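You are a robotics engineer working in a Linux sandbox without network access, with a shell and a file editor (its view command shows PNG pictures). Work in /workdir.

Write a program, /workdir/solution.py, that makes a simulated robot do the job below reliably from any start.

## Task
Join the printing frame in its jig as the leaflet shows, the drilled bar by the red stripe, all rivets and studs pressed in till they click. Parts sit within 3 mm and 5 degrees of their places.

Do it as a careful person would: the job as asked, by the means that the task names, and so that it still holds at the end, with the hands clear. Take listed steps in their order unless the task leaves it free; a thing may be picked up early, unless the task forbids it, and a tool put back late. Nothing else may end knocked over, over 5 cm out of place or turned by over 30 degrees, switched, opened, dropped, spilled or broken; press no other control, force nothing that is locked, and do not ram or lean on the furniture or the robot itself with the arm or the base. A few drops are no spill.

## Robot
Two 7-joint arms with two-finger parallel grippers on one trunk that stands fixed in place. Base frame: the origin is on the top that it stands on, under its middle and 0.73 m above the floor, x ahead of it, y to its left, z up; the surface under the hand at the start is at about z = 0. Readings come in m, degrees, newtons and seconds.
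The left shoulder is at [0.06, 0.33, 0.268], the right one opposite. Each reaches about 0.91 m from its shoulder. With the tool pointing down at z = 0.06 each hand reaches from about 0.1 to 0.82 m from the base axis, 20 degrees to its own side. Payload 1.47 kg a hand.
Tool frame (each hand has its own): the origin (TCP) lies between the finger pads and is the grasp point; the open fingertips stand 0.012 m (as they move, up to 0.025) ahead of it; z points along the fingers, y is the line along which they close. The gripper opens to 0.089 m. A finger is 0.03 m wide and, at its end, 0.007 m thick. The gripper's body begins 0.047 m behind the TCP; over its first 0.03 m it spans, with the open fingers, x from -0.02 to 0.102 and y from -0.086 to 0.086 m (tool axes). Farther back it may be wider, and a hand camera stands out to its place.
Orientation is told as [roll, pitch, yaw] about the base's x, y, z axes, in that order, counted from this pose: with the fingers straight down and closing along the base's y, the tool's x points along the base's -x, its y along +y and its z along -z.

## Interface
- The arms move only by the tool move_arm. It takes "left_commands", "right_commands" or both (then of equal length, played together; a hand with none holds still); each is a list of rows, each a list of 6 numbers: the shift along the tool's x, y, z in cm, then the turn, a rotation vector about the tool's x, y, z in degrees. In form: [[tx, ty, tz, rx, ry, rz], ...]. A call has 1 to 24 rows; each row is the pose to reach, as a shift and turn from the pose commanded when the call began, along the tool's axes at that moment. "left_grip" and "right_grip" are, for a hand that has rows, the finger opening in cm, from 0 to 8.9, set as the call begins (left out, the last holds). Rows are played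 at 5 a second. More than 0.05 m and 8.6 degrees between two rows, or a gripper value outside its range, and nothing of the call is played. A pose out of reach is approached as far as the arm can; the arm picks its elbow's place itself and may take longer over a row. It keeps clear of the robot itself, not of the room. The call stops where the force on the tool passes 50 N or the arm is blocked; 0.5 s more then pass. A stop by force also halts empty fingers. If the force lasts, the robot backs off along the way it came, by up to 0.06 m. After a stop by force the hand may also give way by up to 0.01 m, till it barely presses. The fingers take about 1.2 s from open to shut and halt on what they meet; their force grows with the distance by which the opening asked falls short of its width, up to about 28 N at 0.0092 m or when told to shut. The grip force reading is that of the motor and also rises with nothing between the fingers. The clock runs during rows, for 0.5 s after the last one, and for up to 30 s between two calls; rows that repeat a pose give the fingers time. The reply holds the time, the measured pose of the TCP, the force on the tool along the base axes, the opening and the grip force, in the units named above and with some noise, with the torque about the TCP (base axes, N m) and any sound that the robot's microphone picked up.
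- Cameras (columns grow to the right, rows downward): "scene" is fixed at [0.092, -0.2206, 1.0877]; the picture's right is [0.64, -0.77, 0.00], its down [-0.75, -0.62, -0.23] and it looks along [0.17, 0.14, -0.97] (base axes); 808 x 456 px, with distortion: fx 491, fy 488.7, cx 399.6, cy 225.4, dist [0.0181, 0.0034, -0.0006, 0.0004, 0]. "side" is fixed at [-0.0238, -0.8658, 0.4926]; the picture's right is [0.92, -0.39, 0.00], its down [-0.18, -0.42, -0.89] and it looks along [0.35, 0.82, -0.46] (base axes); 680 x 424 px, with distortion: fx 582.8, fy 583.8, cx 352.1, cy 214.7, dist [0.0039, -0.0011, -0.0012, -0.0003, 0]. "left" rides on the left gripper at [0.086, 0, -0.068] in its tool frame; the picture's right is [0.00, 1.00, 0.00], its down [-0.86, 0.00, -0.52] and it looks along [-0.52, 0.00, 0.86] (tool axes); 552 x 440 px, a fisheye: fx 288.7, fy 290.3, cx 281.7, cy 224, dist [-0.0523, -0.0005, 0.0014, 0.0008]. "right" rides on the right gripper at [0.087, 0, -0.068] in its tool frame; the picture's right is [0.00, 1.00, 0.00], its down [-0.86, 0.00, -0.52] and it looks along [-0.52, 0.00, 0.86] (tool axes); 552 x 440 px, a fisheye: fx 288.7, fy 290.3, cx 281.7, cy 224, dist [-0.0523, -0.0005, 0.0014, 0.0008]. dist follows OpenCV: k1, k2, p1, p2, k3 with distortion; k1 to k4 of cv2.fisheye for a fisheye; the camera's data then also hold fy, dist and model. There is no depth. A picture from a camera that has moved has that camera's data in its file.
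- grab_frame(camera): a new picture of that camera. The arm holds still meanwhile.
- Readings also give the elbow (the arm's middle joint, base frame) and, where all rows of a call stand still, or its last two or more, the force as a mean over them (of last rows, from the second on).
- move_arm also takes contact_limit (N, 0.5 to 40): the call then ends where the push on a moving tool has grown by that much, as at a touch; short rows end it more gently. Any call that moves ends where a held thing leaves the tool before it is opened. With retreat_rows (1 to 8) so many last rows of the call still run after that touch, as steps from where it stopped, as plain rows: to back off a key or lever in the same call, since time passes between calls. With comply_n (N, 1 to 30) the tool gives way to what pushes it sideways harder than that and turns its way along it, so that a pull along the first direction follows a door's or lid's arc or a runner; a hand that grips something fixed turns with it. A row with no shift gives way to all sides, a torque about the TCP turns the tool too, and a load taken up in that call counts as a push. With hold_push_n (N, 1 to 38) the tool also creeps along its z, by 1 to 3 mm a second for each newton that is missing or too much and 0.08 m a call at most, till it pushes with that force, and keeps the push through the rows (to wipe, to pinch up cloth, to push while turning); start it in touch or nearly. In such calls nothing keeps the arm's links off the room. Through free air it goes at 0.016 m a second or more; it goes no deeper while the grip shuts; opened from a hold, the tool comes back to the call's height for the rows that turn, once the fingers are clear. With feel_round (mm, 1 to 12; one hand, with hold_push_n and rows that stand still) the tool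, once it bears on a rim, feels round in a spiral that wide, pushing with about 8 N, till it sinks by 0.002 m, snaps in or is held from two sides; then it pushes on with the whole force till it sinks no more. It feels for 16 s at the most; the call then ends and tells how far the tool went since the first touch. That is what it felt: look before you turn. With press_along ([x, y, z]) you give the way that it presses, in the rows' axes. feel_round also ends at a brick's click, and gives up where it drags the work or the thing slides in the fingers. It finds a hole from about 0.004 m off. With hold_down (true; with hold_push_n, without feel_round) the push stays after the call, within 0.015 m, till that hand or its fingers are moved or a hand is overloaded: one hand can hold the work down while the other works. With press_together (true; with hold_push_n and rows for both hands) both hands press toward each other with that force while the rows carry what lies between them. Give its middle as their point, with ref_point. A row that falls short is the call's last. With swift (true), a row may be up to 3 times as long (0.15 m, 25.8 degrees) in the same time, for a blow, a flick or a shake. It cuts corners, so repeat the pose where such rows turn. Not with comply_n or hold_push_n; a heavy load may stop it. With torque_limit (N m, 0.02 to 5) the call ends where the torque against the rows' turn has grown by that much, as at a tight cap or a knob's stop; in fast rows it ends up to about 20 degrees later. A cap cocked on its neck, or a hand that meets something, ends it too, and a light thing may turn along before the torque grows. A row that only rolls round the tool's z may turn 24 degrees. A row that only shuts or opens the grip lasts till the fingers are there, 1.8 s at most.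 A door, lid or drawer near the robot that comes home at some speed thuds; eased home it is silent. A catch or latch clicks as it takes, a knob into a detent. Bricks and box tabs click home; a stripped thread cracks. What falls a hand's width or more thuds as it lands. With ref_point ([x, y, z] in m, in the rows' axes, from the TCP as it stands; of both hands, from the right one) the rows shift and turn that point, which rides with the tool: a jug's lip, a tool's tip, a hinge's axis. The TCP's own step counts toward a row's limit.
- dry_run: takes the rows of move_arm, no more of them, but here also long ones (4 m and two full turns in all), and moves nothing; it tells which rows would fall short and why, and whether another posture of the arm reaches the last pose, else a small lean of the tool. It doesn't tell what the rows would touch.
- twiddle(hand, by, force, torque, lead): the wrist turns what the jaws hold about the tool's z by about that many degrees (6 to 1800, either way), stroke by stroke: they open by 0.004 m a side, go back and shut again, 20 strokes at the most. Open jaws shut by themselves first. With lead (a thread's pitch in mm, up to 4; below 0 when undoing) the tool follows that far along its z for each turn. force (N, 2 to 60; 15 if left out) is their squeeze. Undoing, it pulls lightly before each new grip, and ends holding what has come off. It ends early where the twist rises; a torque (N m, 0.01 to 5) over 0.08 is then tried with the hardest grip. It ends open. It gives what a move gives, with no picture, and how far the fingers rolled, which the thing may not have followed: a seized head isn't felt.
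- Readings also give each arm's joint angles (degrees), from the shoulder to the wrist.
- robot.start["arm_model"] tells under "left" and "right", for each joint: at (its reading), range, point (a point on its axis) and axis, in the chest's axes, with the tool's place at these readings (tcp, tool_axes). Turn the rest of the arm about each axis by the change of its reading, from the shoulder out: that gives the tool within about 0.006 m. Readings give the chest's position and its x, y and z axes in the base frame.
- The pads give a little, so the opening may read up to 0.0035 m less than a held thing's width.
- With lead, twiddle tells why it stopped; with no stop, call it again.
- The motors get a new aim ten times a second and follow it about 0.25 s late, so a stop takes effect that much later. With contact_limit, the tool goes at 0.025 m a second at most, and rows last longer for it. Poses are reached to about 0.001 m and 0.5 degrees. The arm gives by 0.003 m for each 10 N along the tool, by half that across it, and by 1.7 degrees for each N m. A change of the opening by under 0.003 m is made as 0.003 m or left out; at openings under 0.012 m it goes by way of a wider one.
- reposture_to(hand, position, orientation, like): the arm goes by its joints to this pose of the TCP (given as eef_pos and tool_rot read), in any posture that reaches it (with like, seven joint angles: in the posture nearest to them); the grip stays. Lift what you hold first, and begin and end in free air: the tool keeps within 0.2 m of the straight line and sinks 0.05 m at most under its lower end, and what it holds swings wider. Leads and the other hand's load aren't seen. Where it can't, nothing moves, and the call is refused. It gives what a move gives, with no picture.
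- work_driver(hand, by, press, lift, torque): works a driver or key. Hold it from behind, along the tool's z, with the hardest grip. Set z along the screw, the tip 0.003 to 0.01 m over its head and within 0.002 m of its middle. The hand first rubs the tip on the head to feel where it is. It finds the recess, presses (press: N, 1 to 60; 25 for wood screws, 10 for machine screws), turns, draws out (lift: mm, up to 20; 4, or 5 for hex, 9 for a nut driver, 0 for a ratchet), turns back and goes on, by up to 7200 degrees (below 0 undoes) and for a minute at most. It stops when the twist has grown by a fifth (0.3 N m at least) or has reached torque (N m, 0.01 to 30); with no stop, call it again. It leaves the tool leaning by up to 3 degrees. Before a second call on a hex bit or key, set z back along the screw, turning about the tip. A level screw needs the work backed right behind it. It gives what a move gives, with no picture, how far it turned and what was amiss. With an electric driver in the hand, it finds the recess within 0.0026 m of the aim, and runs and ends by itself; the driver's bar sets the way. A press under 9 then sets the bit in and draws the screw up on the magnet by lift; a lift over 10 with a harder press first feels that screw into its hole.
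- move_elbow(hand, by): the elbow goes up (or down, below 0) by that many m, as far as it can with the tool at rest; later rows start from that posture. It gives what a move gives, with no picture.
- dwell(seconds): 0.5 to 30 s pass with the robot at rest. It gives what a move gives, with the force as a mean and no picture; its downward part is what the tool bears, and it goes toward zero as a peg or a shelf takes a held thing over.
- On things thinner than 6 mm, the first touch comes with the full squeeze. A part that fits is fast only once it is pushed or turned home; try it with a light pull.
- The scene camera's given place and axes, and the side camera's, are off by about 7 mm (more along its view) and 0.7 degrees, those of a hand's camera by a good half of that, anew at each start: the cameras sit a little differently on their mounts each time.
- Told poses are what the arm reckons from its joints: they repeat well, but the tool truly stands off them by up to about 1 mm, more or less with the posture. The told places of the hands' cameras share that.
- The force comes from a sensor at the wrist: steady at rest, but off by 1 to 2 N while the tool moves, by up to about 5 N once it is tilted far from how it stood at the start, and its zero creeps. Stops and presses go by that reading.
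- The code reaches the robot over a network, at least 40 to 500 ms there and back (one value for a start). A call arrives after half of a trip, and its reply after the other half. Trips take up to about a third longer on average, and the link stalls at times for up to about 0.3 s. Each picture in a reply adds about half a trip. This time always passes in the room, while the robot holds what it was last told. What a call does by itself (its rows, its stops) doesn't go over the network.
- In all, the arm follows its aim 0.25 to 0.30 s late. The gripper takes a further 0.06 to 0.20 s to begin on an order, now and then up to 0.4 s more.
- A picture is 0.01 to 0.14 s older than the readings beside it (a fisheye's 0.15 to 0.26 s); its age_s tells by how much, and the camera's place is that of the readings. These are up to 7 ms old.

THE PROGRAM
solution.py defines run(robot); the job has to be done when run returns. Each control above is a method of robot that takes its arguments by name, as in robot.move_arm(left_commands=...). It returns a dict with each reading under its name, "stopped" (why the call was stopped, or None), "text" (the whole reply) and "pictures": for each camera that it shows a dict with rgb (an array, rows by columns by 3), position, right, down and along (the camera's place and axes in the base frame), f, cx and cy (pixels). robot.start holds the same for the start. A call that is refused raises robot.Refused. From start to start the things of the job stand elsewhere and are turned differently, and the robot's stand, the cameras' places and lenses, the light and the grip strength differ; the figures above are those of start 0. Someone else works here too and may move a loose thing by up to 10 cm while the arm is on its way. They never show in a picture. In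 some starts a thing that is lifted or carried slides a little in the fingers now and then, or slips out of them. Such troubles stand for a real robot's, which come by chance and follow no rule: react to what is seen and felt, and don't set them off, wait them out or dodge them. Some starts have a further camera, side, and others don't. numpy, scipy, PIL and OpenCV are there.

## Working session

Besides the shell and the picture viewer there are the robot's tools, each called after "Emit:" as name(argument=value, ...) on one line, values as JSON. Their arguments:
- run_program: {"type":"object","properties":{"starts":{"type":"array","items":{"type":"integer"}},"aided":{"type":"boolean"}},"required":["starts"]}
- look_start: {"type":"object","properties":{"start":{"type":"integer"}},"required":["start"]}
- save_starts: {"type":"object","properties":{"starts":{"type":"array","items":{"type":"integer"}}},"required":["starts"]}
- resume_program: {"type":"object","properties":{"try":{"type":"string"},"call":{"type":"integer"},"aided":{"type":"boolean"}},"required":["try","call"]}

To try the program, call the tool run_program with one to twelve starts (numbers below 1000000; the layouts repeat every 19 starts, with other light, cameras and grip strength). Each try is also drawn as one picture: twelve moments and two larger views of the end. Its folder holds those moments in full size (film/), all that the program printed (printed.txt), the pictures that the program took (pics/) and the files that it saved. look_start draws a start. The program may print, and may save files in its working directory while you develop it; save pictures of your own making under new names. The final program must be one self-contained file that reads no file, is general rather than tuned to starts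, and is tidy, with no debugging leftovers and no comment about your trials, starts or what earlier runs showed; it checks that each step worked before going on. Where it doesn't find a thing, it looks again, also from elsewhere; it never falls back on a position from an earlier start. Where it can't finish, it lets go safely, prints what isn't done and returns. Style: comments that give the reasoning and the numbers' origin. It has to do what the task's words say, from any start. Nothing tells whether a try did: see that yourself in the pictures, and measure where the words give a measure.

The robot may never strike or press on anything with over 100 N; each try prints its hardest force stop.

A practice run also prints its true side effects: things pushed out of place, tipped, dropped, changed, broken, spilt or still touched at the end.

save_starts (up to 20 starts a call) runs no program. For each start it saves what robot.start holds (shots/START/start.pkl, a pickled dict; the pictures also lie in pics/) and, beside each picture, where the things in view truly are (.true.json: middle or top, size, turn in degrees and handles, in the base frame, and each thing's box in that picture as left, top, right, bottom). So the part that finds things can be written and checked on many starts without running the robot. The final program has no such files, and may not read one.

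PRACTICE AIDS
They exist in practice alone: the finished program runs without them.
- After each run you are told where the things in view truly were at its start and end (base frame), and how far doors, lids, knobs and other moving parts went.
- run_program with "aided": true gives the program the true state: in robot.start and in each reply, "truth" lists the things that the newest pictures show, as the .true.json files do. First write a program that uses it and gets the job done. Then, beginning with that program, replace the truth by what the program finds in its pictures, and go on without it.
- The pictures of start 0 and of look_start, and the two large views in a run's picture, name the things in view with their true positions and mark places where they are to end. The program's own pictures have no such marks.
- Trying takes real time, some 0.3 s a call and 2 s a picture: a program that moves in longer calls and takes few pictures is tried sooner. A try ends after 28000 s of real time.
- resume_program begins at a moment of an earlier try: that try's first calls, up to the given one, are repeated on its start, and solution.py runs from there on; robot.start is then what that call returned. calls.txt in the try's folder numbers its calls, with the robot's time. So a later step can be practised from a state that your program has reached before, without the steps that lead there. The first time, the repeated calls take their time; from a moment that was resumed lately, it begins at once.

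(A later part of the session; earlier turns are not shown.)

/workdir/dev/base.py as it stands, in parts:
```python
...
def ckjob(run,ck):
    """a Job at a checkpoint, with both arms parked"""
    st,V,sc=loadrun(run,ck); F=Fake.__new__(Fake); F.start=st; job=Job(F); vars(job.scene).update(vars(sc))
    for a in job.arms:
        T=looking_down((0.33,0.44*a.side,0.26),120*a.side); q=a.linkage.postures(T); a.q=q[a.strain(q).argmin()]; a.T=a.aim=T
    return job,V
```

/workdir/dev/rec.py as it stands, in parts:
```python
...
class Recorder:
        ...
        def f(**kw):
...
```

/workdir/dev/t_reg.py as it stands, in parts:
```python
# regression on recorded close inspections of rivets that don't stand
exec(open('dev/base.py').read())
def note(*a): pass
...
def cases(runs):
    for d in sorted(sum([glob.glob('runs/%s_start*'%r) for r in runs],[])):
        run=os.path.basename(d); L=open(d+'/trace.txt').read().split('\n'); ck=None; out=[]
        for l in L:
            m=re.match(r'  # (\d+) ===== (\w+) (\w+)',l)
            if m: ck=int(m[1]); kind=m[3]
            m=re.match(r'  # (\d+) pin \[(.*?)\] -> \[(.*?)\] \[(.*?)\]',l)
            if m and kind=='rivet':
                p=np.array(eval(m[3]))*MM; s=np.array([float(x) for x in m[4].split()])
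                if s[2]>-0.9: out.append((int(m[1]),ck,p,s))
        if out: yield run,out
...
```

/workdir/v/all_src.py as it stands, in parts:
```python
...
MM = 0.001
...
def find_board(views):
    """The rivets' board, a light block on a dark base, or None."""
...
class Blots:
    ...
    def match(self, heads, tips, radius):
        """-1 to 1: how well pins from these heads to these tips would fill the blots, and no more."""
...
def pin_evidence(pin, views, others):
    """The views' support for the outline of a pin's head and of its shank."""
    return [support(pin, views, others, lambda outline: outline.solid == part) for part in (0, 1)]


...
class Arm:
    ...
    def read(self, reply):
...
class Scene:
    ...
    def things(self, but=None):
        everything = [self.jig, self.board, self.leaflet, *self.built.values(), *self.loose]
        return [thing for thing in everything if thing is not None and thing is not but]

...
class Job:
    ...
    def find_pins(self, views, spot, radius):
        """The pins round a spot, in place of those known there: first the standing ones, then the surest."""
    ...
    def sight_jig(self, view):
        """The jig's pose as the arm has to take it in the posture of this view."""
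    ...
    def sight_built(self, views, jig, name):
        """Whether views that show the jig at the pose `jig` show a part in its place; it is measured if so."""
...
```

```bash
cd /workdir; ls runs/018_start54 | grep -v ck_; cat > dev/t_reg2.py <<'EOF'
exec(open('dev/base.py').read())
import re
def note(*a): pass
part=int(sys.argv[1])
for d in sorted(glob.glob('runs/018_start*')+glob.glob('runs/015_start*'))[part::2]:
    run=os.path.basename(d); L=open(d+'/trace.txt').read().split('\n')
    cks=sorted(int(f.split('_')[-1][:-4]) for f in glob.glob(f'{d}/ck_*.pkl'))
    l=[l for l in L if ' survey ' in l and 'rivet' in l][0]; n=int(l.split()[1])
    job,V=ckjob(run+'/',[c for c in cks if c<n][-1]); sc=job.scene
    vs=[v for v in V if v.n<=n][-4:]; sc.board=find_board(vs); pins=job.find_pins(vs,np.array([0.33,-0.34,0.02]),0.22)
    old=eval(l[l.index('[('):])
    out=[]
    for p in pins:
        k=min(old,key=lambda o:np.linalg.norm(np.array(o[1][:3])*MM-p.position)); e=pin_evidence(p,vs,sc.things(but=p))
        out.append('%s%.1f/%.2f'%(p.kind[0],np.linalg.norm(np.array(k[1][:3])-p.position/MM),sum(e)))
    # built pins, one view
    b=[]
    for a,c in zip(L,L[1:]):
        m=re.match(r'  # (\d+) built (\w+ (rivet|stud)) .* support (\S+)',c)
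        if m and ' jig ' in a and a.startswith('  #') and float(m[4])<0.42:
            n=int(m[1]); j2,V2=ckjob(run+'/',[c for c in cks if c>=n][0]); v=[v for v in V2 if v.n==n][0]
            def note(*a): b.append('%s>%s'%(m[4],a[-1][-4:])) if a[0]=='built' else 0
            j2.sight_built([v],j2.sight_jig(v),m[2])
            def note(*a): pass
    print(run,len(old),len(pins),' '.join(out),b,flush=True)
EOF
(OMP_NUM_THREADS=1 python dev/t_reg2.py 0 > v/r0.txt 2>&1 &) ;  OMP_NUM_THREADS=1 timeout 560 python dev/t_reg2.py 1 > v/r1.txt 2>&1; sleep 20; cat v/r0.txt v/r1.txt | sort
```

```text
calls.txt
film
film.png
log.pkl
pics
printed.txt
solution.py
trace.txt
015_start38 7 6 s0.0/0.78 r0.0/0.71 s0.0/0.84 r0.0/1.60 r0.0/1.60 r0.1/1.65 []
015_start39 6 6 s0.0/0.81 r0.0/0.58 s0.0/0.80 r0.0/1.65 r0.1/1.67 r0.8/1.13 []
015_start40 6 6 s0.0/0.79 r0.0/0.64 s0.0/0.76 r0.1/1.65 r0.1/1.61 r0.1/1.50 ['0.35>0.59']
015_start41 6 6 s0.0/0.80 s0.0/0.85 r0.0/0.69 r0.0/0.71 r0.1/1.68 r0.0/1.68 []
015_start43 6 6 s0.0/0.83 s0.0/0.83 r0.0/0.55 r0.0/1.68 r0.1/1.30 r0.0/1.26 []
015_start44 6 6 s0.1/0.79 r0.1/0.76 s0.0/0.81 r0.0/0.72 r0.0/1.60 r0.1/1.58 []
015_start45 6 6 s0.1/0.81 r0.0/0.63 r0.1/0.63 s0.0/0.81 r0.1/0.57 r0.0/1.61 []
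015_start46 6 6 s0.0/0.84 s0.0/0.84 r0.0/0.61 r0.0/1.64 r0.0/1.69 r0.1/1.69 []
015_start47 7 6 s0.0/0.72 s0.0/0.75 r0.0/0.67 r0.0/1.60 r0.1/1.33 r0.1/1.40 []
015_start50 6 6 s0.0/0.76 s0.1/0.80 r0.1/1.58 r0.0/1.58 r0.0/1.55 r0.1/1.23 []
015_start52 6 6 s0.0/0.81 s0.0/0.83 r0.1/0.64 r0.1/1.68 r0.0/1.46 r0.0/1.60 []
015_start53 6 6 s0.0/0.79 r0.0/0.70 s0.0/0.84 r0.0/1.47 r0.1/1.61 r0.1/1.44 ['0.37>0.63']
018_start54 7 7 s0.0/0.81 r0.1/0.54 s0.0/0.82 r0.1/1.65 r0.0/1.47 r0.5/1.08 r0.1/0.93 []
018_start55 6 6 s0.0/0.80 s0.0/0.84 r0.0/0.63 r0.1/1.69 r0.0/1.48 r0.1/1.08 []
018_start56 6 6 s0.0/0.74 s0.0/0.78 r0.0/1.59 r0.0/1.55 r0.2/1.11 r0.2/1.05 []
018_start57 7 6 s0.0/0.75 r0.0/0.75 s0.1/0.76 r0.0/1.60 r0.0/1.61 r0.1/1.57 []
018_start58 6 6 s0.0/0.78 r0.1/0.60 s0.1/0.73 r0.0/1.44 r0.0/1.37 r0.3/1.13 ['0.34>0.36']
018_start59 6 6 s0.0/0.80 r0.0/0.62 s0.0/0.75 r0.1/1.58 r0.1/1.58 r0.2/1.26 ['0.19>0.37']
018_start60 6 6 s0.1/0.72 s0.0/0.79 r0.0/0.57 r0.0/0.61 r0.1/1.59 r0.1/1.56 ['0.36>0.54', '0.39>0.52']
018_start61 7 6 s0.1/0.83 s0.0/0.81 r0.1/0.86 r0.1/1.67 r0.0/1.66 r0.0/1.11 []
018_start62 6 6 s0.0/0.83 s0.0/0.82 r0.0/0.59 r0.0/1.59 r0.1/1.22 r0.3/1.22 []
018_start63 7 7 s0.0/0.78 r0.0/0.65 s0.1/0.82 r0.0/0.62 r0.1/1.64 r0.1/1.50 r0.0/1.02 []
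018_start64 6 6 s0.0/0.73 r0.1/0.51 r0.0/0.59 s0.1/0.76 r0.1/0.61 r0.0/1.49 ['0.20>0.53', '0.32>0.57', '0.35>0.51']
018_start65 6 6 s0.0/0.75 s0.0/0.76 r0.0/0.67 r0.1/1.61 r0.1/1.60 r0.1/1.67 []
```

```bash
cd /workdir && wc -l src/*.py && cat dev/mk.sh && cat src/g_job.py
```

```text
    80 src/a_geom.py
    74 src/b_shapes.py
    88 src/bb_parts.py
   125 src/c_kin.py
   335 src/d_vision.py
   279 src/dd_find.py
   403 src/e_room.py
    68 src/f_scene.py
   166 src/ff_grips.py
   606 src/g_job.py
     9 src/z_run.py
  2233 total
# usage: mk.sh [extra dev file] [checkpoint path]
cd /workdir; cat src/[a-z]*.py dev/rec.py > solution.py
if [ -n "$2" ]; then python - "$2" >> solution.py <<'PY'
import sys,base64
print("import base64\nCK=_pk.loads(base64.b64decode(%r))"%base64.b64encode(open(sys.argv[1],'rb').read()).decode())
print("_init=Job.__init__\ndef _new(s,r):\n    r.start=dict(r.start,pictures={h:r.r.grab_frame(camera=h)['pictures'][h] for h in ('left','right')}); _init(s,r); restore(s,CK)\nJob.__init__=_new")
PY
fi
if [ -n "$1" ] && [ "$1" != "-" ]; then cat dev/$1.py >> solution.py; fi
python -m pyflakes solution.py 2>/dev/null | grep -v "imported but"; python -c "import ast;ast.parse(open('solution.py').read())"


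# ---------------------------------------------------------------------------
# The job
# ---------------------------------------------------------------------------

ATTEMPTS = 16  # at one step, before the job is given up

# How far things may seem off from close by; that takes in the arm's own error in the posture.
SEEN_CLOSE = np.array([3 * MM, 3 * MM, 1.5 * MM, 0.006, 0.006, 0.02])
BAR_BELOW = np.array([5 * MM, 5 * MM, 1 * MM, 0.015, 0.015, 0.03])
PIN_BELOW = np.array([2 * MM, 2 * MM, 0.3 * MM, 0.001, 0.001, 0.01])
BAR_IN_HAND = np.array([4 * MM, 0.3 * MM, 3 * MM, 0.005, 0.08, 0.005])
PIN_IN_HAND = np.array([1 * MM, 0.3 * MM, 0.7 * MM, 0.01, 0.03, 0.01])
BAR_IN_JIG = np.array([1 * MM, 3 * MM, HELD, HELD, HELD, 0.03])
PIN_IN_HOLE = np.array([0.5 * MM, 0.5 * MM, 4 * MM, 0.02, 0.02, 0.001])


class Job:
    def __init__(self, robot):
        self.scene = Scene()
        self.left, self.right = self.arms = [Arm(robot, name, self.scene) for name in ("left", "right")]
        self.left.other, self.right.other = self.right, self.left
        self.done = set()
        self.attempts = collections.Counter()
        self.misses = 0  # grasps that have failed in a row
        self.tried = []  # where parts were reached for since the last step was done
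        self.leads = []  # places to look at again, where a part was lost or laid down
        self.bearings = {}  # the pictures by which each arm's camera was calibrated
        self.in_doubt = False  # whether the jig and what is in it have to be looked over
        self.closed_up = False

    def undone(self):
        return [name for name in STEPS if name not in self.done]

    def work(self):
        """Goes through the steps. After trouble it backs off, looks again and carries on from what it sees."""
        while True:
            name = (self.undone() + ["last look"])[0]
            self.attempts[name] += 1
            if self.attempts[name] > ATTEMPTS:
                return
            checkpoint(self, name)
            try:
                for arm in self.arms:
                    arm.back_off()
                self.get_bearings()
                if self.in_doubt or name not in STEPS:
                    self.look_over()
                if not self.undone():
                    return
                self.do_step(self.undone()[0])
            except Trouble as trouble:
                print("%s: %s" % (name, trouble))
                note('TROUBLE', trouble)
                self.leads += trouble.places
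                self.in_doubt = True
            except (ValueError, IndexError) as error:  # pictures that show nothing of use leave a fit without data
                print("%s: a measurement failed (%s)" % (name, error))
                note('TROUBLE', __import__('traceback').format_exc())
                self.in_doubt = True

    def do_step(self, name):
        scene, kind = self.scene, STEPS[name][0]
        if name not in scene.built:
            arm = self.holder()
            if arm is None:
                self.make_ready(name)
                arm = self.fetch(name)
            if arm is None:
                return
            arm.tries += 1
            plan = arm.load.kind == kind and arm.tries < 3 and self.plan_set(arm, arm.load, name)
            if not plan:
                return self.lay_down(arm)
            (self.set_bar if kind in BARS else self.set_pin)(arm, name, *plan[1])
        if kind in PINS:
            self.press_pin(name)
        self.done.add(name)
        self.tried = []

    def finish(self):
        """Lays down what is still held, and takes both hands away."""
        for arm in self.arms:
            for action in (Arm.back_off, self.lay_down, Arm.park):
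                try:
                    if arm.load or action != self.lay_down:
                        action(arm)
                except Trouble as trouble:
                    print("at the end: %s" % trouble)

    def holder(self):
        return next((arm for arm in self.arms if arm.load), None)

    def use(self, arm):
        if not arm.other.parked():
            arm.other.park()
        return arm

    def arms_for(self, point):
        """Both arms, the one on the point's side first."""
        return self.arms if point[1] > 0 else self.arms[::-1]

    # -- finding

    def find_jig(self, arm, distance, pitches):
        """Finds the jig, wherever it has got to, and returns the pictures of it."""
        scene, turn = self.scene, 11 * sum(self.attempts.values()) - 11
        for y in (None, 0, -0.2, 0.2):
            rough = scene.jig if y is None else find_jig(arm.inspect(np.array([0.33, y, 0]), 0.38, [20], turn))
            if rough:
                views = arm.inspect(rough.position, distance, pitches, turn)
                jig = find_jig(views)
                if jig:
                    scene.move_jig(jig)
                    return views
        raise Trouble("the jig isn't to be seen")

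    def get_bearings(self):
        """Learns from the jig how each hand's camera sits, and finds the leaflet in the same pictures."""
        scene = self.scene
        for arm in self.arms:
            if arm.name not in self.bearings:
                views = self.find_jig(self.use(arm), 0.31, (20, -15, 20, 0, 20))
                calibrate(arm.camera, views, scene.jig)
                self.bearings[arm.name] = views
                if len(self.bearings) == 2:
                    scene.leaflet = find_leaflet(sum(self.bearings.values(), [])) or BACK_OF_TABLE

    def look_over(self):
        """Measures the jig and the parts in it anew. What isn't in its place has to be done again."""
        scene = self.scene
        views = self.find_jig(self.holder() or self.use(self.busiest()), 0.3, (5, 5, 5))
        # What has clicked in doesn't come out again.
        fast = [other for name in self.done if STEPS[name][0] in PINS for other in (name, *scene.pierced(name))]
        for name in list(scene.built):
            if not self.sight_built(views, scene.jig.T, name) and name not in fast:
                self.leads.append(scene.built.pop(name).position)
                self.done.discard(name)
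                self.closed_up = False
        self.in_doubt = False

    def busiest(self):
        return self.right if self.left.parked() else self.left

    def survey(self, spot, kind, turn):
        """Looks at the table round a spot from four sides, for bars or for pins."""
        scene, radius = self.scene, 0.22
        spot = np.r_[np.clip(spot[:2], (0.2, -0.5), (0.5, 0.45)), 0.02]
        views = self.use(self.arms_for(spot)[0]).inspect(spot, 0.32, (0, 0, 0, 0), turn)
        if kind in BARS:
            scene.forget(BARS, spot, radius)
            count = sum(max(scene.missing(other), 0) for other in BARS)
            scene.loose += find_bars(views, scene.things(), spot, radius, max(count, 1))
        else:
            board = find_board(views)
            if board and np.linalg.norm(board.position - spot) < radius + 0.05:
                scene.board = board
            self.find_pins(views, spot, radius)
        note('survey', np.round(spot, 2), [(t.kind, tw(t.T)) for t in scene.loose])

    def find_pins(self, views, spot, radius):
        """The pins round a spot, in place of those known there: first the standing ones, then the surest."""
        scene = self.scene
        earlier = scene.forget(PINS, spot, radius)
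        holes = apply(scene.board.T, np.array(BOARD_HOLES) * MM) if scene.board else []
        pins = pins_in_holes(views, [at for at in holes if np.abs(at - spot)[:2].max() < radius], scene.things())
        for kind in PINS:
            # Something else may have been taken for a pin, so one more than is missing is looked for.
            while sum(pin.kind == kind for pin in pins) <= scene.missing(kind):
                known = scene.things() + pins
                unclaimed = [pin for pin in earlier if pin.kind == kind and room_around(pin.position[None], 0, pins) > 0]
                pin = loose_pin(views, itertools.chain(unclaimed, likely_pins(views, kind, known, spot, radius)), known)
                if pin is None:
                    break
                pins.append(pin)
        scene.loose = pins + scene.loose
        return pins

    def doubt(self, part):
        """How often the hand has gone for a part at this very place, and the step still isn't done."""
        return sum(np.linalg.norm(place - part.position) < 8 * MM for place in self.tried)

    def seek(self, kind, turn):
        """The loose parts of a kind, the most promising first.

        It looks where parts were lost, and then farther and farther off till there is a promising one.
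        """
        def known():
            return sorted((part for part in self.scene.loose if part.kind == kind), key=self.doubt)

        home = np.array(LAID_OUT["bars" if kind in BARS else "pins"])
        last = self.leads[-1][:2] if self.leads else home
        spots = [home] + sorted(np.array(ELSEWHERE), key=lambda spot: np.linalg.norm(spot - last))
        while self.leads or (spots and all(self.doubt(part) == 4 for part in known())):
            spot = self.leads.pop() if self.leads else spots.pop(0)
            self.leads = [lead for lead in self.leads if np.linalg.norm(lead[:2] - spot[:2]) > 0.08]
            self.survey(spot, kind, turn)
        if not known():
            raise Trouble("no %s is to be seen" % kind)
        return known()

    def inspect_pin(self, arm, pin, turn):
        """The pin, measured from close by and from three sides, as are its neighbours."""
        scene = self.scene
        views = self.use(arm).inspect(pin.position, 0.18, (-12, -12, -12), turn)
        if scene.board and scene.board.gap(pin.position) < 0.06:
            board, share = best_fit([scene.board], views, SEEN_CLOSE, (8, 5, 3), scene.things(but=scene.board))
            note('board', tw(inv(scene.board.T) @ board.T), 'support %.2f' % share)
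            if share < 0.45:
                scene.board = None
                scene.forget(PINS, board.position, 0.2)
                raise Trouble("the rivets' board isn't where it was", board.position)
            scene.board = board
        found = [other for other in self.find_pins(views, pin.position, 0.045) if other.kind == pin.kind]
        if not found:
            raise Trouble("a %s isn't where it was" % pin.kind, *[pin.position] * (scene.missing(pin.kind) > 0))
        found = min(found, key=lambda other: np.linalg.norm(other.position - pin.position))
        note('pin', tw(pin.T)[:3], '->', tw(found.T)[:3], np.round(-found.T[:3, 2], 2), np.round(pin_evidence(found, views, scene.things(but=found)), 2))
        return found

    def sight_jig(self, view):
        """The jig's pose as the arm has to take it in the posture of this view."""
        scene = self.scene
        jig, share = best_fit([scene.jig], [view], SEEN_CLOSE, (8, 5, 3, 3), scene.things(but=scene.jig))
        note('jig', tw(inv(scene.jig.T) @ jig.T), 'support %.2f' % share)
        if share < 0.4:
            raise Trouble("the jig isn't where it was")
        return jig.T

    def sight_built(self, views, jig, name):
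        """Whether views that show the jig at the pose `jig` show a part in its place; it is measured if so."""
        scene = self.scene
        part, place, change = scene.built[name], jig @ STEPS[name][1], jig @ inv(scene.jig.T)
        others = [thing.at(change @ thing.T) for thing in scene.things(but=part)]
        local = inv(place) @ change @ part.T
        if part.kind in BARS:
            # Only long bars can have slid inward; lengthwise the stops leave 1.3 mm of play.
            local[0, 3], inward = 0, -np.sign(STEPS[name][1][1, 3]) * Y
            guesses = [part.at(place @ shifted(local, by * MM * inward)) for by in (0, 7, 14)]
            seen, share = best_fit(guesses, views, BAR_IN_JIG, (6, 4, 3), others, place[:3, :3], 0.6)
            local = inv(place) @ seen.T
            local[0, 3] = np.clip(local[0, 3], -1.3 * MM, 1.3 * MM)
        else:
            guesses = [part.at(shifted(place, by * MM * Z)) for by in (1, 7, 13)]
            seen, share = best_fit(guesses, views, PIN_IN_HOLE, (6, 4, 3), others, enough=0.5)
            local = inv(place) @ seen.T
        note('built', name, tw(inv(place) @ seen.T), 'support %.2f' % share)
        there = share > (0.5 if part.kind in BARS else 0.22)
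        if there:
            scene.built[name] = part.at(scene.place(name) @ local)
        return there

    def sight_hole(self, view, name):
        """The mouth of the hole for a pin, as the arm has to take it in the posture of this view."""
        scene = self.scene
        jig, place, holes = self.sight_jig(view), scene.place(name), []
        for other in scene.pierced(name):
            self.sight_built([view], jig, other)
            bar = scene.built[other]
            marks = apply(bar.T, [solid.middle for solid in bar.solids if solid.marking])
            holes.append(marks[np.linalg.norm(marks - place[:3, 3], axis=1).argmin()])
        # At a corner the pin has to pass the holes of two bars.
        place[:2, 3] = np.mean(holes, axis=0)[:2]
        note('hole', np.round(apply(inv(scene.place(name)), holes) / MM, 1).tolist())
        return jig @ inv(scene.jig.T) @ place

    def sight_load(self, arm):
        """Measures how the held part sits in the fingers, and returns the picture."""
        view, load = arm.look(), arm.load
        view.held = []
        if load.kind in BARS:
            slides = [(0, 0, 0), (0, 0, 5), (0, 0, -5), (0, 6, 0), (8, 0, 0), (-8, 0, 0), (0, 0, 11), (0, 0, -11)]
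            spread, reaches, enough, least = BAR_IN_HAND, (14, 8, 5, 3, 3), 0.6, 0.4
        else:
            slides = [(0, 0, 0), (3, 0, 0), (-3, 0, 0), (0, 3, 0)]
            spread, reaches, enough, least = PIN_IN_HAND, (8, 5, 3, 3), 0.4, 0.15
        pad = pose(fingertip(arm.opening) * Z - 8 * MM * Z)  # a part slides on the pads, and pivots there
        guesses = [load.at(view.tool @ pad @ pose((x * MM, 0, z * MM), rot(Y, turn)) @ inv(pad) @ load.T)
< truncated lines 303-358 >
... that has it."""
        kind, turn = STEPS[name][0], 11 * self.attempts[name] - 11
        part = self.seek(kind, turn)[0]
        self.tried.append(part.position)
        for arm in self.arms_for(part.position):
            self.use(arm)
            if kind in PINS:
                part = self.inspect_pin(arm, part, turn)
            best = self.plan_take(arm, part, name) or self.plan_take(arm, part)
            if kind in PINS and (not best or self.misses > 2) and part.T[2, 2] < 0.9 and self.drag(arm, part):
                return None
            if best:
                return self.take(arm, part, *best)
        raise Trouble("there is no way to take a %s" % kind)

    def take(self, arm, part, grip, postures):
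        scene, others, is_bar = self.scene, self.scene.things(but=part), part.kind in BARS
        note('take', part.kind, tw(grip.load.T)[:3], np.round(-grip.load.T[:3, 2], 2), 'opening %.1f' % (grip.opening / MM), 'tool', np.round(grip.T[:3, 2], 2))
        self.misses += 1
        arm.set_opening(grip.opening)
        arm.travel(postures[0])
        scene.loose = [other for other in scene.loose if other is not part]
        with losing(part.position):
            if not is_bar:
                arm.ease(shifted(grip.T, 0.04 * Z))
            spread, reaches = (BAR_BELOW, (10, 6, 4, 3)) if is_bar else (PIN_BELOW, (8, 5, 3, 3))
            seen, share = best_fit([part], [arm.look()], spread, reaches, others)
            note('below', np.round((seen.position - part.position) / MM, 1), tw(seen.T @ inv(part.T))[3:], 'support %.2f' % share)
            if share < (0.5 if is_bar else 0.3):
                raise Trouble("the %s isn't where it was" % part.kind)
            turn = Rotation.from_matrix((seen.T @ inv(part.T))[:3, :3]).as_rotvec(degrees=True)[2]
            T = upright(*seen.position[:2], 0, turn) @ shifted(grip.T, -part.position * [1, 1, 0])
            arm.ease(shifted(T, 0.028 * Z))
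            # A touch on the last 2 mm is the table, which is a little nearer than it looked.
            if arm.feel(T, 1.5 * MM) and arm.T[2, 3] > T[2, 3] + 2 * MM:
                raise Trouble("the fingers met something on their way to the %s" % part.kind)
            arm.set_opening(0)
            note('width %.1f of %.1f' % (arm.opening / MM, grip.width / MM))
            least = grip.width if is_bar else pin_size(part)[0]
            if not least - 4 * MM < arm.opening < grip.width + 2.5 * MM:
                arm.set_opening(grip.opening)
                raise Trouble("the fingers missed the %s" % part.kind)
        off = (inv(arm.T) @ T)[:3, 3] * [1, 0, 1]
        arm.load, arm.tries, self.misses = grip.load.at(shifted(grip.load.T, off)), 0, 0
        arm.ease(shifted(T, 0.025 * Z), 30)
        arm.move(shifted(T, 0.07 * Z))
        return arm

    def drag(self, arm, pin):
        """Draws a pin out of a spot that is too tight for the fingers. Returns whether there was a way."""
        scene, others = self.scene, self.scene.things(but=pin)
        best = cheapest((cost, (T, way), lambda T=T: arm.plan_reach(T, 0, others, 0.06))
                        for cost, T, way in pin_drags(pin, others))
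        if not best:
            return False
        (T, way), postures = best
        note('drag', tw(T)[:3], np.round(way / MM), np.round(T[:3, 0], 2))
        arm.set_opening(0)
        arm.travel(postures[0])
        scene.loose, self.misses = [other for other in scene.loose if other is not pin], 0
        with losing(pin.position):
            arm.ease(shifted(T, 0.012 * Z))
            if not arm.feel(shifted(T, -7 * MM * Z), 0.8 * MM, 2):
                raise Trouble("the %s isn't where it was" % pin.kind)
        arm.push(5, np.outer(np.linspace(-0.2, 1, 24).clip(0), way))
        scene.loose.insert(0, pin.at(shifted(pin.T, way / 2)))
        arm.move(shifted(arm.aim, 0.06 * Z))
        return True

    def lay_down(self, arm):
        """Lays the held part on a free spot, turned toward the way in which it is best taken."""
        scene, load, things = self.scene, arm.load, self.scene.things()
        opening = arm.opening + (4 * MM if load.kind in BARS else 8 * MM)
        hand, part = hand_shape(opening).points, apply(load.T, skin(load.solids, 10 * MM))
        if load.kind in BARS:
            rests = bar_rests(load, scene.jig)
        else:
            rests = pin_rests(load, arm.T[:3, 3] * [1, 1, 0], things, self.tried)
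        name = next((name for name in self.undone() if STEPS[name][0] == load.kind), None)

        def planner(T):
            plan = arm.plan_reach(T, opening, things, 0.06)
            if plan and load.kind in PINS and not self.plan_take(arm, toppled(load.at(T @ load.T)), name):
                return plan[0] + 3, plan[1]  # from there it would have to be laid down once more
            return plan

        options = []
        for cost, floor, T in rests:
            hand_low, part_low = (apply(T, points)[:, 2].min() for points in (hand, part))
            T = shifted(T, (floor - min(hand_low - 1.2 * MM, part_low)) * Z)
            if room_around(apply(T, part) + 8 * MM * Z, 0, things) > 6 * MM:
                fall = max(part_low - hand_low + 1.2 * MM, 0)
                options.append((cost + fall / (4 * MM), (T, fall), functools.partial(planner, T)))
        best = cheapest(options)
        if not best:
            raise Trouble("there is no room to lay down the %s" % load.kind)
        (T, fall), postures = best
        note('lay down', tw(T @ load.T)[:3], np.round(-(T @ load.T)[:3, 2], 2), 'fall %.1f' % (fall / MM), 'tool', np.round(T[:3, 2], 2))
        arm.travel(postures[0])
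        arm.ease(shifted(T, 0.02 * Z))
        spare = (2.5 + TIMBER * (load.kind in BARS)) * MM  # the timber board may not reach that far
        arm.feel(shifted(T, -spare * Z) if fall == 0 else T, 1 * MM)
        note('at', (arm.T[2, 3] - T[2, 3]) / MM)
        lying = arm.let_go(opening)
        if load.kind in BARS:
            self.leads.append(lying.position)
        else:
            scene.loose.insert(0, lying)
        arm.feel(arm.aim @ pose(-0.02 * Z), 2 * MM, 10)
        arm.move(shifted(arm.aim, 0.05 * Z))

    # -- putting parts in

    def make_ready(self, name):
        """Brings the long bars to where the next part needs them."""
        scene, kind = self.scene, STEPS[name][0]
        if kind == "short bar":
            for other in LONG_BARS:
                ends = apply(inv(scene.jig.T) @ scene.built[other].T, [0.117 * X, -0.117 * X])
                inward = abs(STEPS[other][1][1, 3]) - np.abs(ends[:, 1]).min()
                if inward > (0.7 * MM if self.attempts[name] == 1 else 0):
                    self.shove(other, inward + 1.3 * MM)
        # With the plain bar slid toward the drilled one, the frame's 3.2 mm of play is gone, and
        # the laps' holes are in line.
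        if kind in PINS and not self.closed_up:
            self.shove("plain long bar", -3.2 * MM)
            self.closed_up = True

    def shove(self, name, outward):
        """Slides a long bar outward or inward with one of the open fingers, till it bears on something."""
        scene, bar = self.scene, self.scene.built[name]
        for arm in self.arms:
            self.use(arm)
            best = cheapest((cost, grip.T, lambda T=grip.T: arm.plan_reach(T, 0.04, scene.things(), 0.07))
                            for cost, grip in bar_grips(bar))
            if best:
                break
        else:
            raise Trouble("there is no way to slide the %s" % name)
        T, postures = best
        arm.set_opening(0.04)
        arm.travel(postures[0])
        T = self.sight_jig(arm.look()) @ inv(scene.jig.T) @ T
        way = scene.jig.T[:3, 1] * np.sign(outward * STEPS[name][1][1, 3])
        if arm.feel(T, 3 * MM, 4):
            raise Trouble("the fingers met something beside the %s" % name)
        # The finger starts 7 mm from the bar; 2 mm more make sure of the touch.
        arm.feel(shifted(T, (9 * MM + abs(outward)) * way), 0.6 * MM)
        note('shoved', (arm.T[:3, 3] - T[:3, 3]) @ way / MM)
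        arm.move(shifted(arm.aim, -6 * MM * way))
        arm.move(shifted(arm.aim, 0.07 * Z))
        scene.built[name] = bar.at(shifted(bar.T, (abs(outward) - 1 * MM) * way))
        view = arm.look()
        self.sight_built([view], self.sight_jig(view), name)

    def set_bar(self, arm, name, way, postures):
        scene, short = self.scene, arm.load.kind == "short bar"
        local = STEPS[name][1] @ way
        arm.travel(postures[0])
        arm.ease(shifted(self.sight_jig(self.sight_load(arm)) @ local @ inv(arm.load.T), 0.032 * Z))
        jig = self.sight_jig(self.sight_load(arm))
        T = jig @ local @ inv(arm.load.T)
        if hand_room(T, hand_shape(0.038), scene.things()) < 0 or T[2, 2] > -0.8:
            raise Trouble("the %s has slid too far in the fingers" % name)
        outward = jig[:3, :3] @ unit(local[:3, 3] * [1, 1, 0])
        self.lower_bar(arm, T, outward)
        # Long bars are slid out against their stops, which leaves the short ones 1.9 mm of play.
        # A short bar is slid to the middle, and takes a long one along that is too far its way.
        slide = (0.2 if short else 2.3) * MM
        arm.feel(shifted(T, slide * outward + 0.5 * MM * Z), 0.5 * MM, 8)
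        note('slid', tw(inv(jig @ local) @ arm.T @ arm.load.T))
        place = shifted(scene.jig.T @ local, min(slide, 1.3 * MM) * outward)
        scene.built[name] = arm.let_go(0.038).at(place)
        arm.ease(shifted(T, 0.025 * Z))
        arm.move(shifted(T, 0.07 * Z))
        view = arm.look()
        if not self.sight_built([view], self.sight_jig(view), name) or apart(scene.built[name].T, place)[0] > 4 * MM:
            raise Trouble("the %s doesn't seem to lie in its place" % name)

    def lower_bar(self, arm, T, outward):
        """Lowers the held bar to the tool pose T, and feels for the gap if it lands on something.

        A long bar has room on its inner side. A short one has the long ones' shoulders there, and
        lands on them 12 mm too high, or 24 mm if it is off lengthwise too. Between those heights
        it can only be on the lead-in of the stops.
        """
        short = arm.load.kind == "short bar"
        out, height = (1 if short else -1.5) * MM, 0.027
        for aside in (0, 0, 1.4, -1.4, 2.8, -2.8):
            U = shifted(T, out * outward + aside * MM * np.cross(Z, outward))
            arm.ease(shifted(U, height * Z))
            arm.feel(shifted(U, -4.5 * MM * Z), limit=8)
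            height = arm.T[2, 3] - T[2, 3]
            note('down', 'out %.1f aside %.1f' % (out / MM, aside), np.round((arm.T[:3, 3] - T[:3, 3]) @ np.array([outward, np.cross(Z, outward), Z]).T / MM, 1))
            if height < 5 * MM:
                return
            arm.ease(shifted(U, (height + 2 * MM) * Z - 1 * MM * outward))
            if short and height < 13 * MM:
                arm.feel(shifted(arm.aim, 3.5 * MM * outward), 0.3 * MM)
                out = (arm.aim - T)[:3, 3] @ outward + 0.4 * MM  # that much more squares it to both stops
            elif short:
                out += 1 * MM if height > 19 * MM else -0.7 * MM
            height += 2 * MM
        raise Trouble("the %s doesn't go down into its place" % arm.load.kind)

    def set_pin(self, arm, name, way, postures):
        scene, (width, length) = self.scene, pin_size(arm.load)
        depth = length - way[2, 3]
        arm.travel(postures[0])
        arm.ease(shifted(scene.place(name) @ way @ inv(arm.load.T), (depth + 12 * MM) * Z))
        hole = self.sight_hole(self.sight_load(arm), name)
        T = hole @ way @ inv(arm.load.T)
        # The tapered tip finds the hole from 2 mm off. The camera can hardly tell how the pin leans
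        # between the pads, so further tries go mostly along them.
        sideways = T[:3, 1] * MM
        along = np.cross(Z, sideways)
        for x, y in ((0, 0), (-2, 0), (2, 0), (0, 2), (0, -2), (-4, 0), (4, 0), (-6.5, 0), (6.5, 0)):
            U = shifted(T, x * along + y * sideways)
            arm.ease(shifted(U, (depth + 4 * MM) * Z))
            arm.feel(U, 0.8 * MM, 7)
            sunk = depth - (arm.T[2, 3] - U[2, 3])
            note('tip', (x, y), 'sunk %.1f of %.1f' % (sunk / MM, depth / MM))
            if sunk > min(6 * MM, depth - 1 * MM):
                break
            arm.ease(shifted(U, (depth + 4 * MM) * Z))
        else:
            self.closed_up = False
            raise Trouble("the %s doesn't find its hole" % name)
        scene.built[name] = arm.let_go(width + 10 * MM).at(scene.place(name))
        arm.ease(shifted(U, 0.02 * Z))
        arm.move(shifted(U, 0.05 * Z))
        view = arm.look()
        if not self.sight_built([view], self.sight_jig(view), name):
            raise Trouble("the %s doesn't seem to stand in its hole" % name)

    def press_pin(self, name):
        """Presses a pin home with the tips of the shut fingers."""
        scene, pin = self.scene, self.scene.built[name]
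        height = (pin.solids[0].corners[:, 2].max() + fingertip(0)) * Z
        for arm in (self.busiest(), self.busiest().other):
            self.use(arm)
            poses = [looking_down(scene.place(name)[:3, 3] + height, yaw) for yaw in range(0, 360, 30)]
            best = cheapest((0, T, lambda T=T: arm.plan_reach(T, 0, scene.things(but=pin), 0.06)) for T in poses)
            if best:
                break
        else:
            raise Trouble("there is no way to press the %s" % name)
        T, postures = best
        arm.set_opening(0)
        arm.travel(postures[0])
        T = pose(self.sight_hole(arm.look(), name)[:3, 3] + height, T[:3, :3])
        arm.ease(shifted(T, 0.022 * Z))
        if not arm.feel(shifted(T, -3 * MM * Z)):
            del scene.built[name]
            raise Trouble("the %s isn't in its hole" % name, T[:3, 3])
        note('touch', np.round((arm.T[:3, 3] - T[:3, 3]) / MM, 1))
        # A pin stands 1.6 mm proud till it clicks in, which takes up to about 35 N.
        for force in (20, 38, 38):
            if arm.T[2, 3] > T[2, 3] + 4.5 * MM:
                # Its tip stands on the rim of the lower bar's hole, and is stirred in.
                middle = (T[:3, 3] - arm.aim[:3, 3]) * [1, 1, 0]
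                arm.push(4, [middle + 3 * MM * np.sin(k * np.pi / 23) * rot(Z, 45 * k) @ X for k in range(24)])
                note('stirred', np.round((arm.T[:3, 3] - T[:3, 3]) / MM, 1), arm.force)
            arm.push(force, np.zeros((9, 3)))
            clicked, proud = re.search(r"heard:.*(snap|click)", arm.reply["text"]), arm.T[2, 3] - T[2, 3]
            note('pressed', force, bool(clicked), np.round((arm.T[:3, 3] - T[:3, 3]) / MM, 1), arm.force)
            if clicked:
                break
        arm.move(shifted(arm.aim, 0.07 * Z))
        if not clicked and proud > 0.7 * MM:
            raise Trouble("the %s doesn't click in" % name)
        scene.built[name] = pin.at(scene.place(name))
```

```bash
cd /workdir && sed -n 275,345p src/g_job.py; cat src/z_run.py; cat src/f_scene.py
```

```text
        else:
            slides = [(0, 0, 0), (3, 0, 0), (-3, 0, 0), (0, 3, 0)]
            spread, reaches, enough, least = PIN_IN_HAND, (8, 5, 3, 3), 0.4, 0.15
        pad = pose(fingertip(arm.opening) * Z - 8 * MM * Z)  # a part slides on the pads, and pivots there
        guesses = [load.at(view.tool @ pad @ pose((x * MM, 0, z * MM), rot(Y, turn)) @ inv(pad) @ load.T)
                   for x, z, turn in slides]
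        seen, share = best_fit(guesses, [view], spread, reaches, self.scene.things(), view.tool[:3, :3], enough)
        note('in hand', np.round((apply(inv(view.tool), seen.position) - load.position) / MM, 1), tw(inv(view.tool) @ seen.T @ inv(load.T))[3:], 'support %.2f' % share)
        if share < least:
            raise Trouble("the %s has shifted in the fingers" % load.kind)
        arm.load, view.held = seen.at(inv(view.tool) @ seen.T), [seen]
        return view

    # -- taking parts

    def plan_set(self, arm, load, name, start=None):
        """For putting in a held part: (cost, (its pose at its place as it is let go, postures)), or None."""
        things, place = self.scene.things(), self.scene.place(name)
        if load.kind in BARS:
            opening, lift, ways = 0.038, 0.07, [upright(0, 0, 0, yaw) for yaw in (0, 180)]
        else:
            width, length = pin_size(load)
            free = free_shank(-load.T[:3, 2], apply(load.T, HEAD_MIDDLE * Z), width, length)
            if free < LEAST_FREE - 1.5 * MM or abs(load.T[1, 2]) > 0.2:
                return None
            out = max(length - free + 1.5 * MM, 2.5 * MM)  # the last 2 mm are left to the press
            opening, lift, ways = width + 10 * MM, 0.05, [upright(0, 0, out, yaw) for yaw in range(0, 360, 20)]

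        def planner(way):
            T = place @ way @ inv(load.T)
            plan = T[2, 2] < -0.1 and arm.plan_reach(T, opening, things, lift, start)
            return plan and (plan[0], (plan[0], (way, plan[1])))

        best = cheapest((0, None, lambda way=way: planner(way)) for way in ways)

    def plan_take(self, arm, part, name=None):
        """The best way to take a part, as (grip, postures), or None.

        With a step's name, the grip must also serve to put the part in.
        """
        others, onward = self.scene.things(but=part), {}

        def planner(grip):
            take = arm.plan_reach(grip.T, grip.opening, others, 0.07)
            if not take or name is None:
                return take
            # The way on depends on little but how the part sits in the hand.
            key = tuple(np.round(grip.load.T[:3, 2], 2)) + tuple(np.round(grip.load.position / 0.02))
            if key not in onward:
                onward[key] = self.plan_set(arm, grip.load, name, take[1][0])
            return onward[key] and (take[0] + onward[key][0], take[1])

        grips = bar_grips(part) if part.kind in BARS else pin_grips(part, others, to_insert=name is not None)
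        # After grasps that failed, chance has a say, so that the same one isn't tried over and over.
        chance = np.random.default_rng(self.misses)
        return cheapest((cost + chance.uniform(0, 2 * max(self.misses - 1, 0)), grip, functools.partial(planner, grip))
                        for cost, grip in grips)

    def fetch(self, name):
        """Takes a part for a step, to put it in or else to lay it down better. Returns the arm that has it."""
        kind, turn = STEPS[name][0], 11 * self.attempts[name] - 11
        part = self.seek(kind, turn)[0]
        self.tried.append(part.position)
        for arm in self.arms_for(part.position):
            self.use(arm)
            if kind in PINS:
                part = self.inspect_pin(arm, part, turn)
            best = self.plan_take(arm, part, name) or self.plan_take(arm, part)
            if kind in PINS and (not best or self.misses > 2) and part.T[2, 2] < 0.9 and self.drag(arm, part):
                return None


def run(robot):
    job = Job(robot)
    try:
        job.work()
    finally:
        job.finish()
        print("Not done: " + ", ".join(job.undone()) if job.undone() else "The frame is joined.")


# ---------------------------------------------------------------------------
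# What is where
# ---------------------------------------------------------------------------

def seat(x, y, z, yaw=0):
    return upright(x * MM, y * MM, z * MM, yaw)


# The leaflet's steps in their order: the kind of part, and its place in the jig's frame.
STEPS = {
    "drilled long bar": ("drilled bar", seat(0, 92, 24)),
    "plain long bar": ("plain bar", seat(0, -92, 24)),
    "first short bar": ("short bar", seat(117, 0, 24, 90)),
    "second short bar": ("short bar", seat(-117, 0, 24, 90)),
    "first rivet": ("rivet", seat(117, 92, 36)),
    "second rivet": ("rivet", seat(-117, -92, 36)),
    "third rivet": ("rivet", seat(-117, 92, 36)),
    "fourth rivet": ("rivet", seat(117, -92, 36)),
    "first stud": ("stud", seat(50, 92, 36)),
    "second stud": ("stud", seat(-50, 92, 36))}
LONG_BARS = list(STEPS)[:2]

# The bars are laid out on the left and the pins on the right; what isn't there is sought all over.
LAID_OUT = {"bars": (0.32, 0.28), "pins": (0.33, -0.34)}
ELSEWHERE = list(itertools.product((0.24, 0.44), (-0.45, -0.15, 0.13, 0.4)))

# Till the leaflet has been seen, the arms keep out of all the room that it could take up.
BACK_OF_TABLE = Thing("leaflet", [Solid([(x, y, z) for x, z in ((450, 0), (590, 270), (740, 270), (740, 0))
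                                         for y in (-380, 300)], "paper")], np.eye(4))


class Scene:
    """The things that have been found, in the base frame."""

    def __init__(self):
        self.jig = self.board = None
        self.leaflet = BACK_OF_TABLE
        self.loose = []  # parts that lie about
        self.built = {}  # parts in the jig, by their step

    def things(self, but=None):
        everything = [self.jig, self.board, self.leaflet, *self.built.values(), *self.loose]
        return [thing for thing in everything if thing is not None and thing is not but]

    def place(self, name):
        return self.jig.T @ STEPS[name][1]

    def pierced(self, name):
        """The steps of the bars that the pin of this step goes through."""
        shank = self.place(name)[:3, 3] - np.outer([6 * MM, 18 * MM], Z)
        return [other for other, bar in self.built.items() if bar.kind in BARS and min(bar.gap(shank)) < 0]

    def move_jig(self, jig):
        self.built = {name: part.at(jig.T @ inv(self.jig.T) @ part.T) for name, part in self.built.items()}
        self.jig = jig

    def missing(self, kind):
        """How many parts of this kind are still needed and haven't been found."""
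        needed = sum(STEPS[name][0] == kind for name in STEPS if name not in self.built)
        return needed - sum(part.kind == kind for part in self.loose)

    def forget(self, kinds, spot, radius):
        """Strikes the loose parts of these kinds round a spot off the list, and returns them."""
        gone = [part for part in self.loose if part.kind in kinds and np.abs(part.position - spot)[:2].max() < radius]
        self.loose = [part for part in self.loose if part not in gone]
        return gone
```

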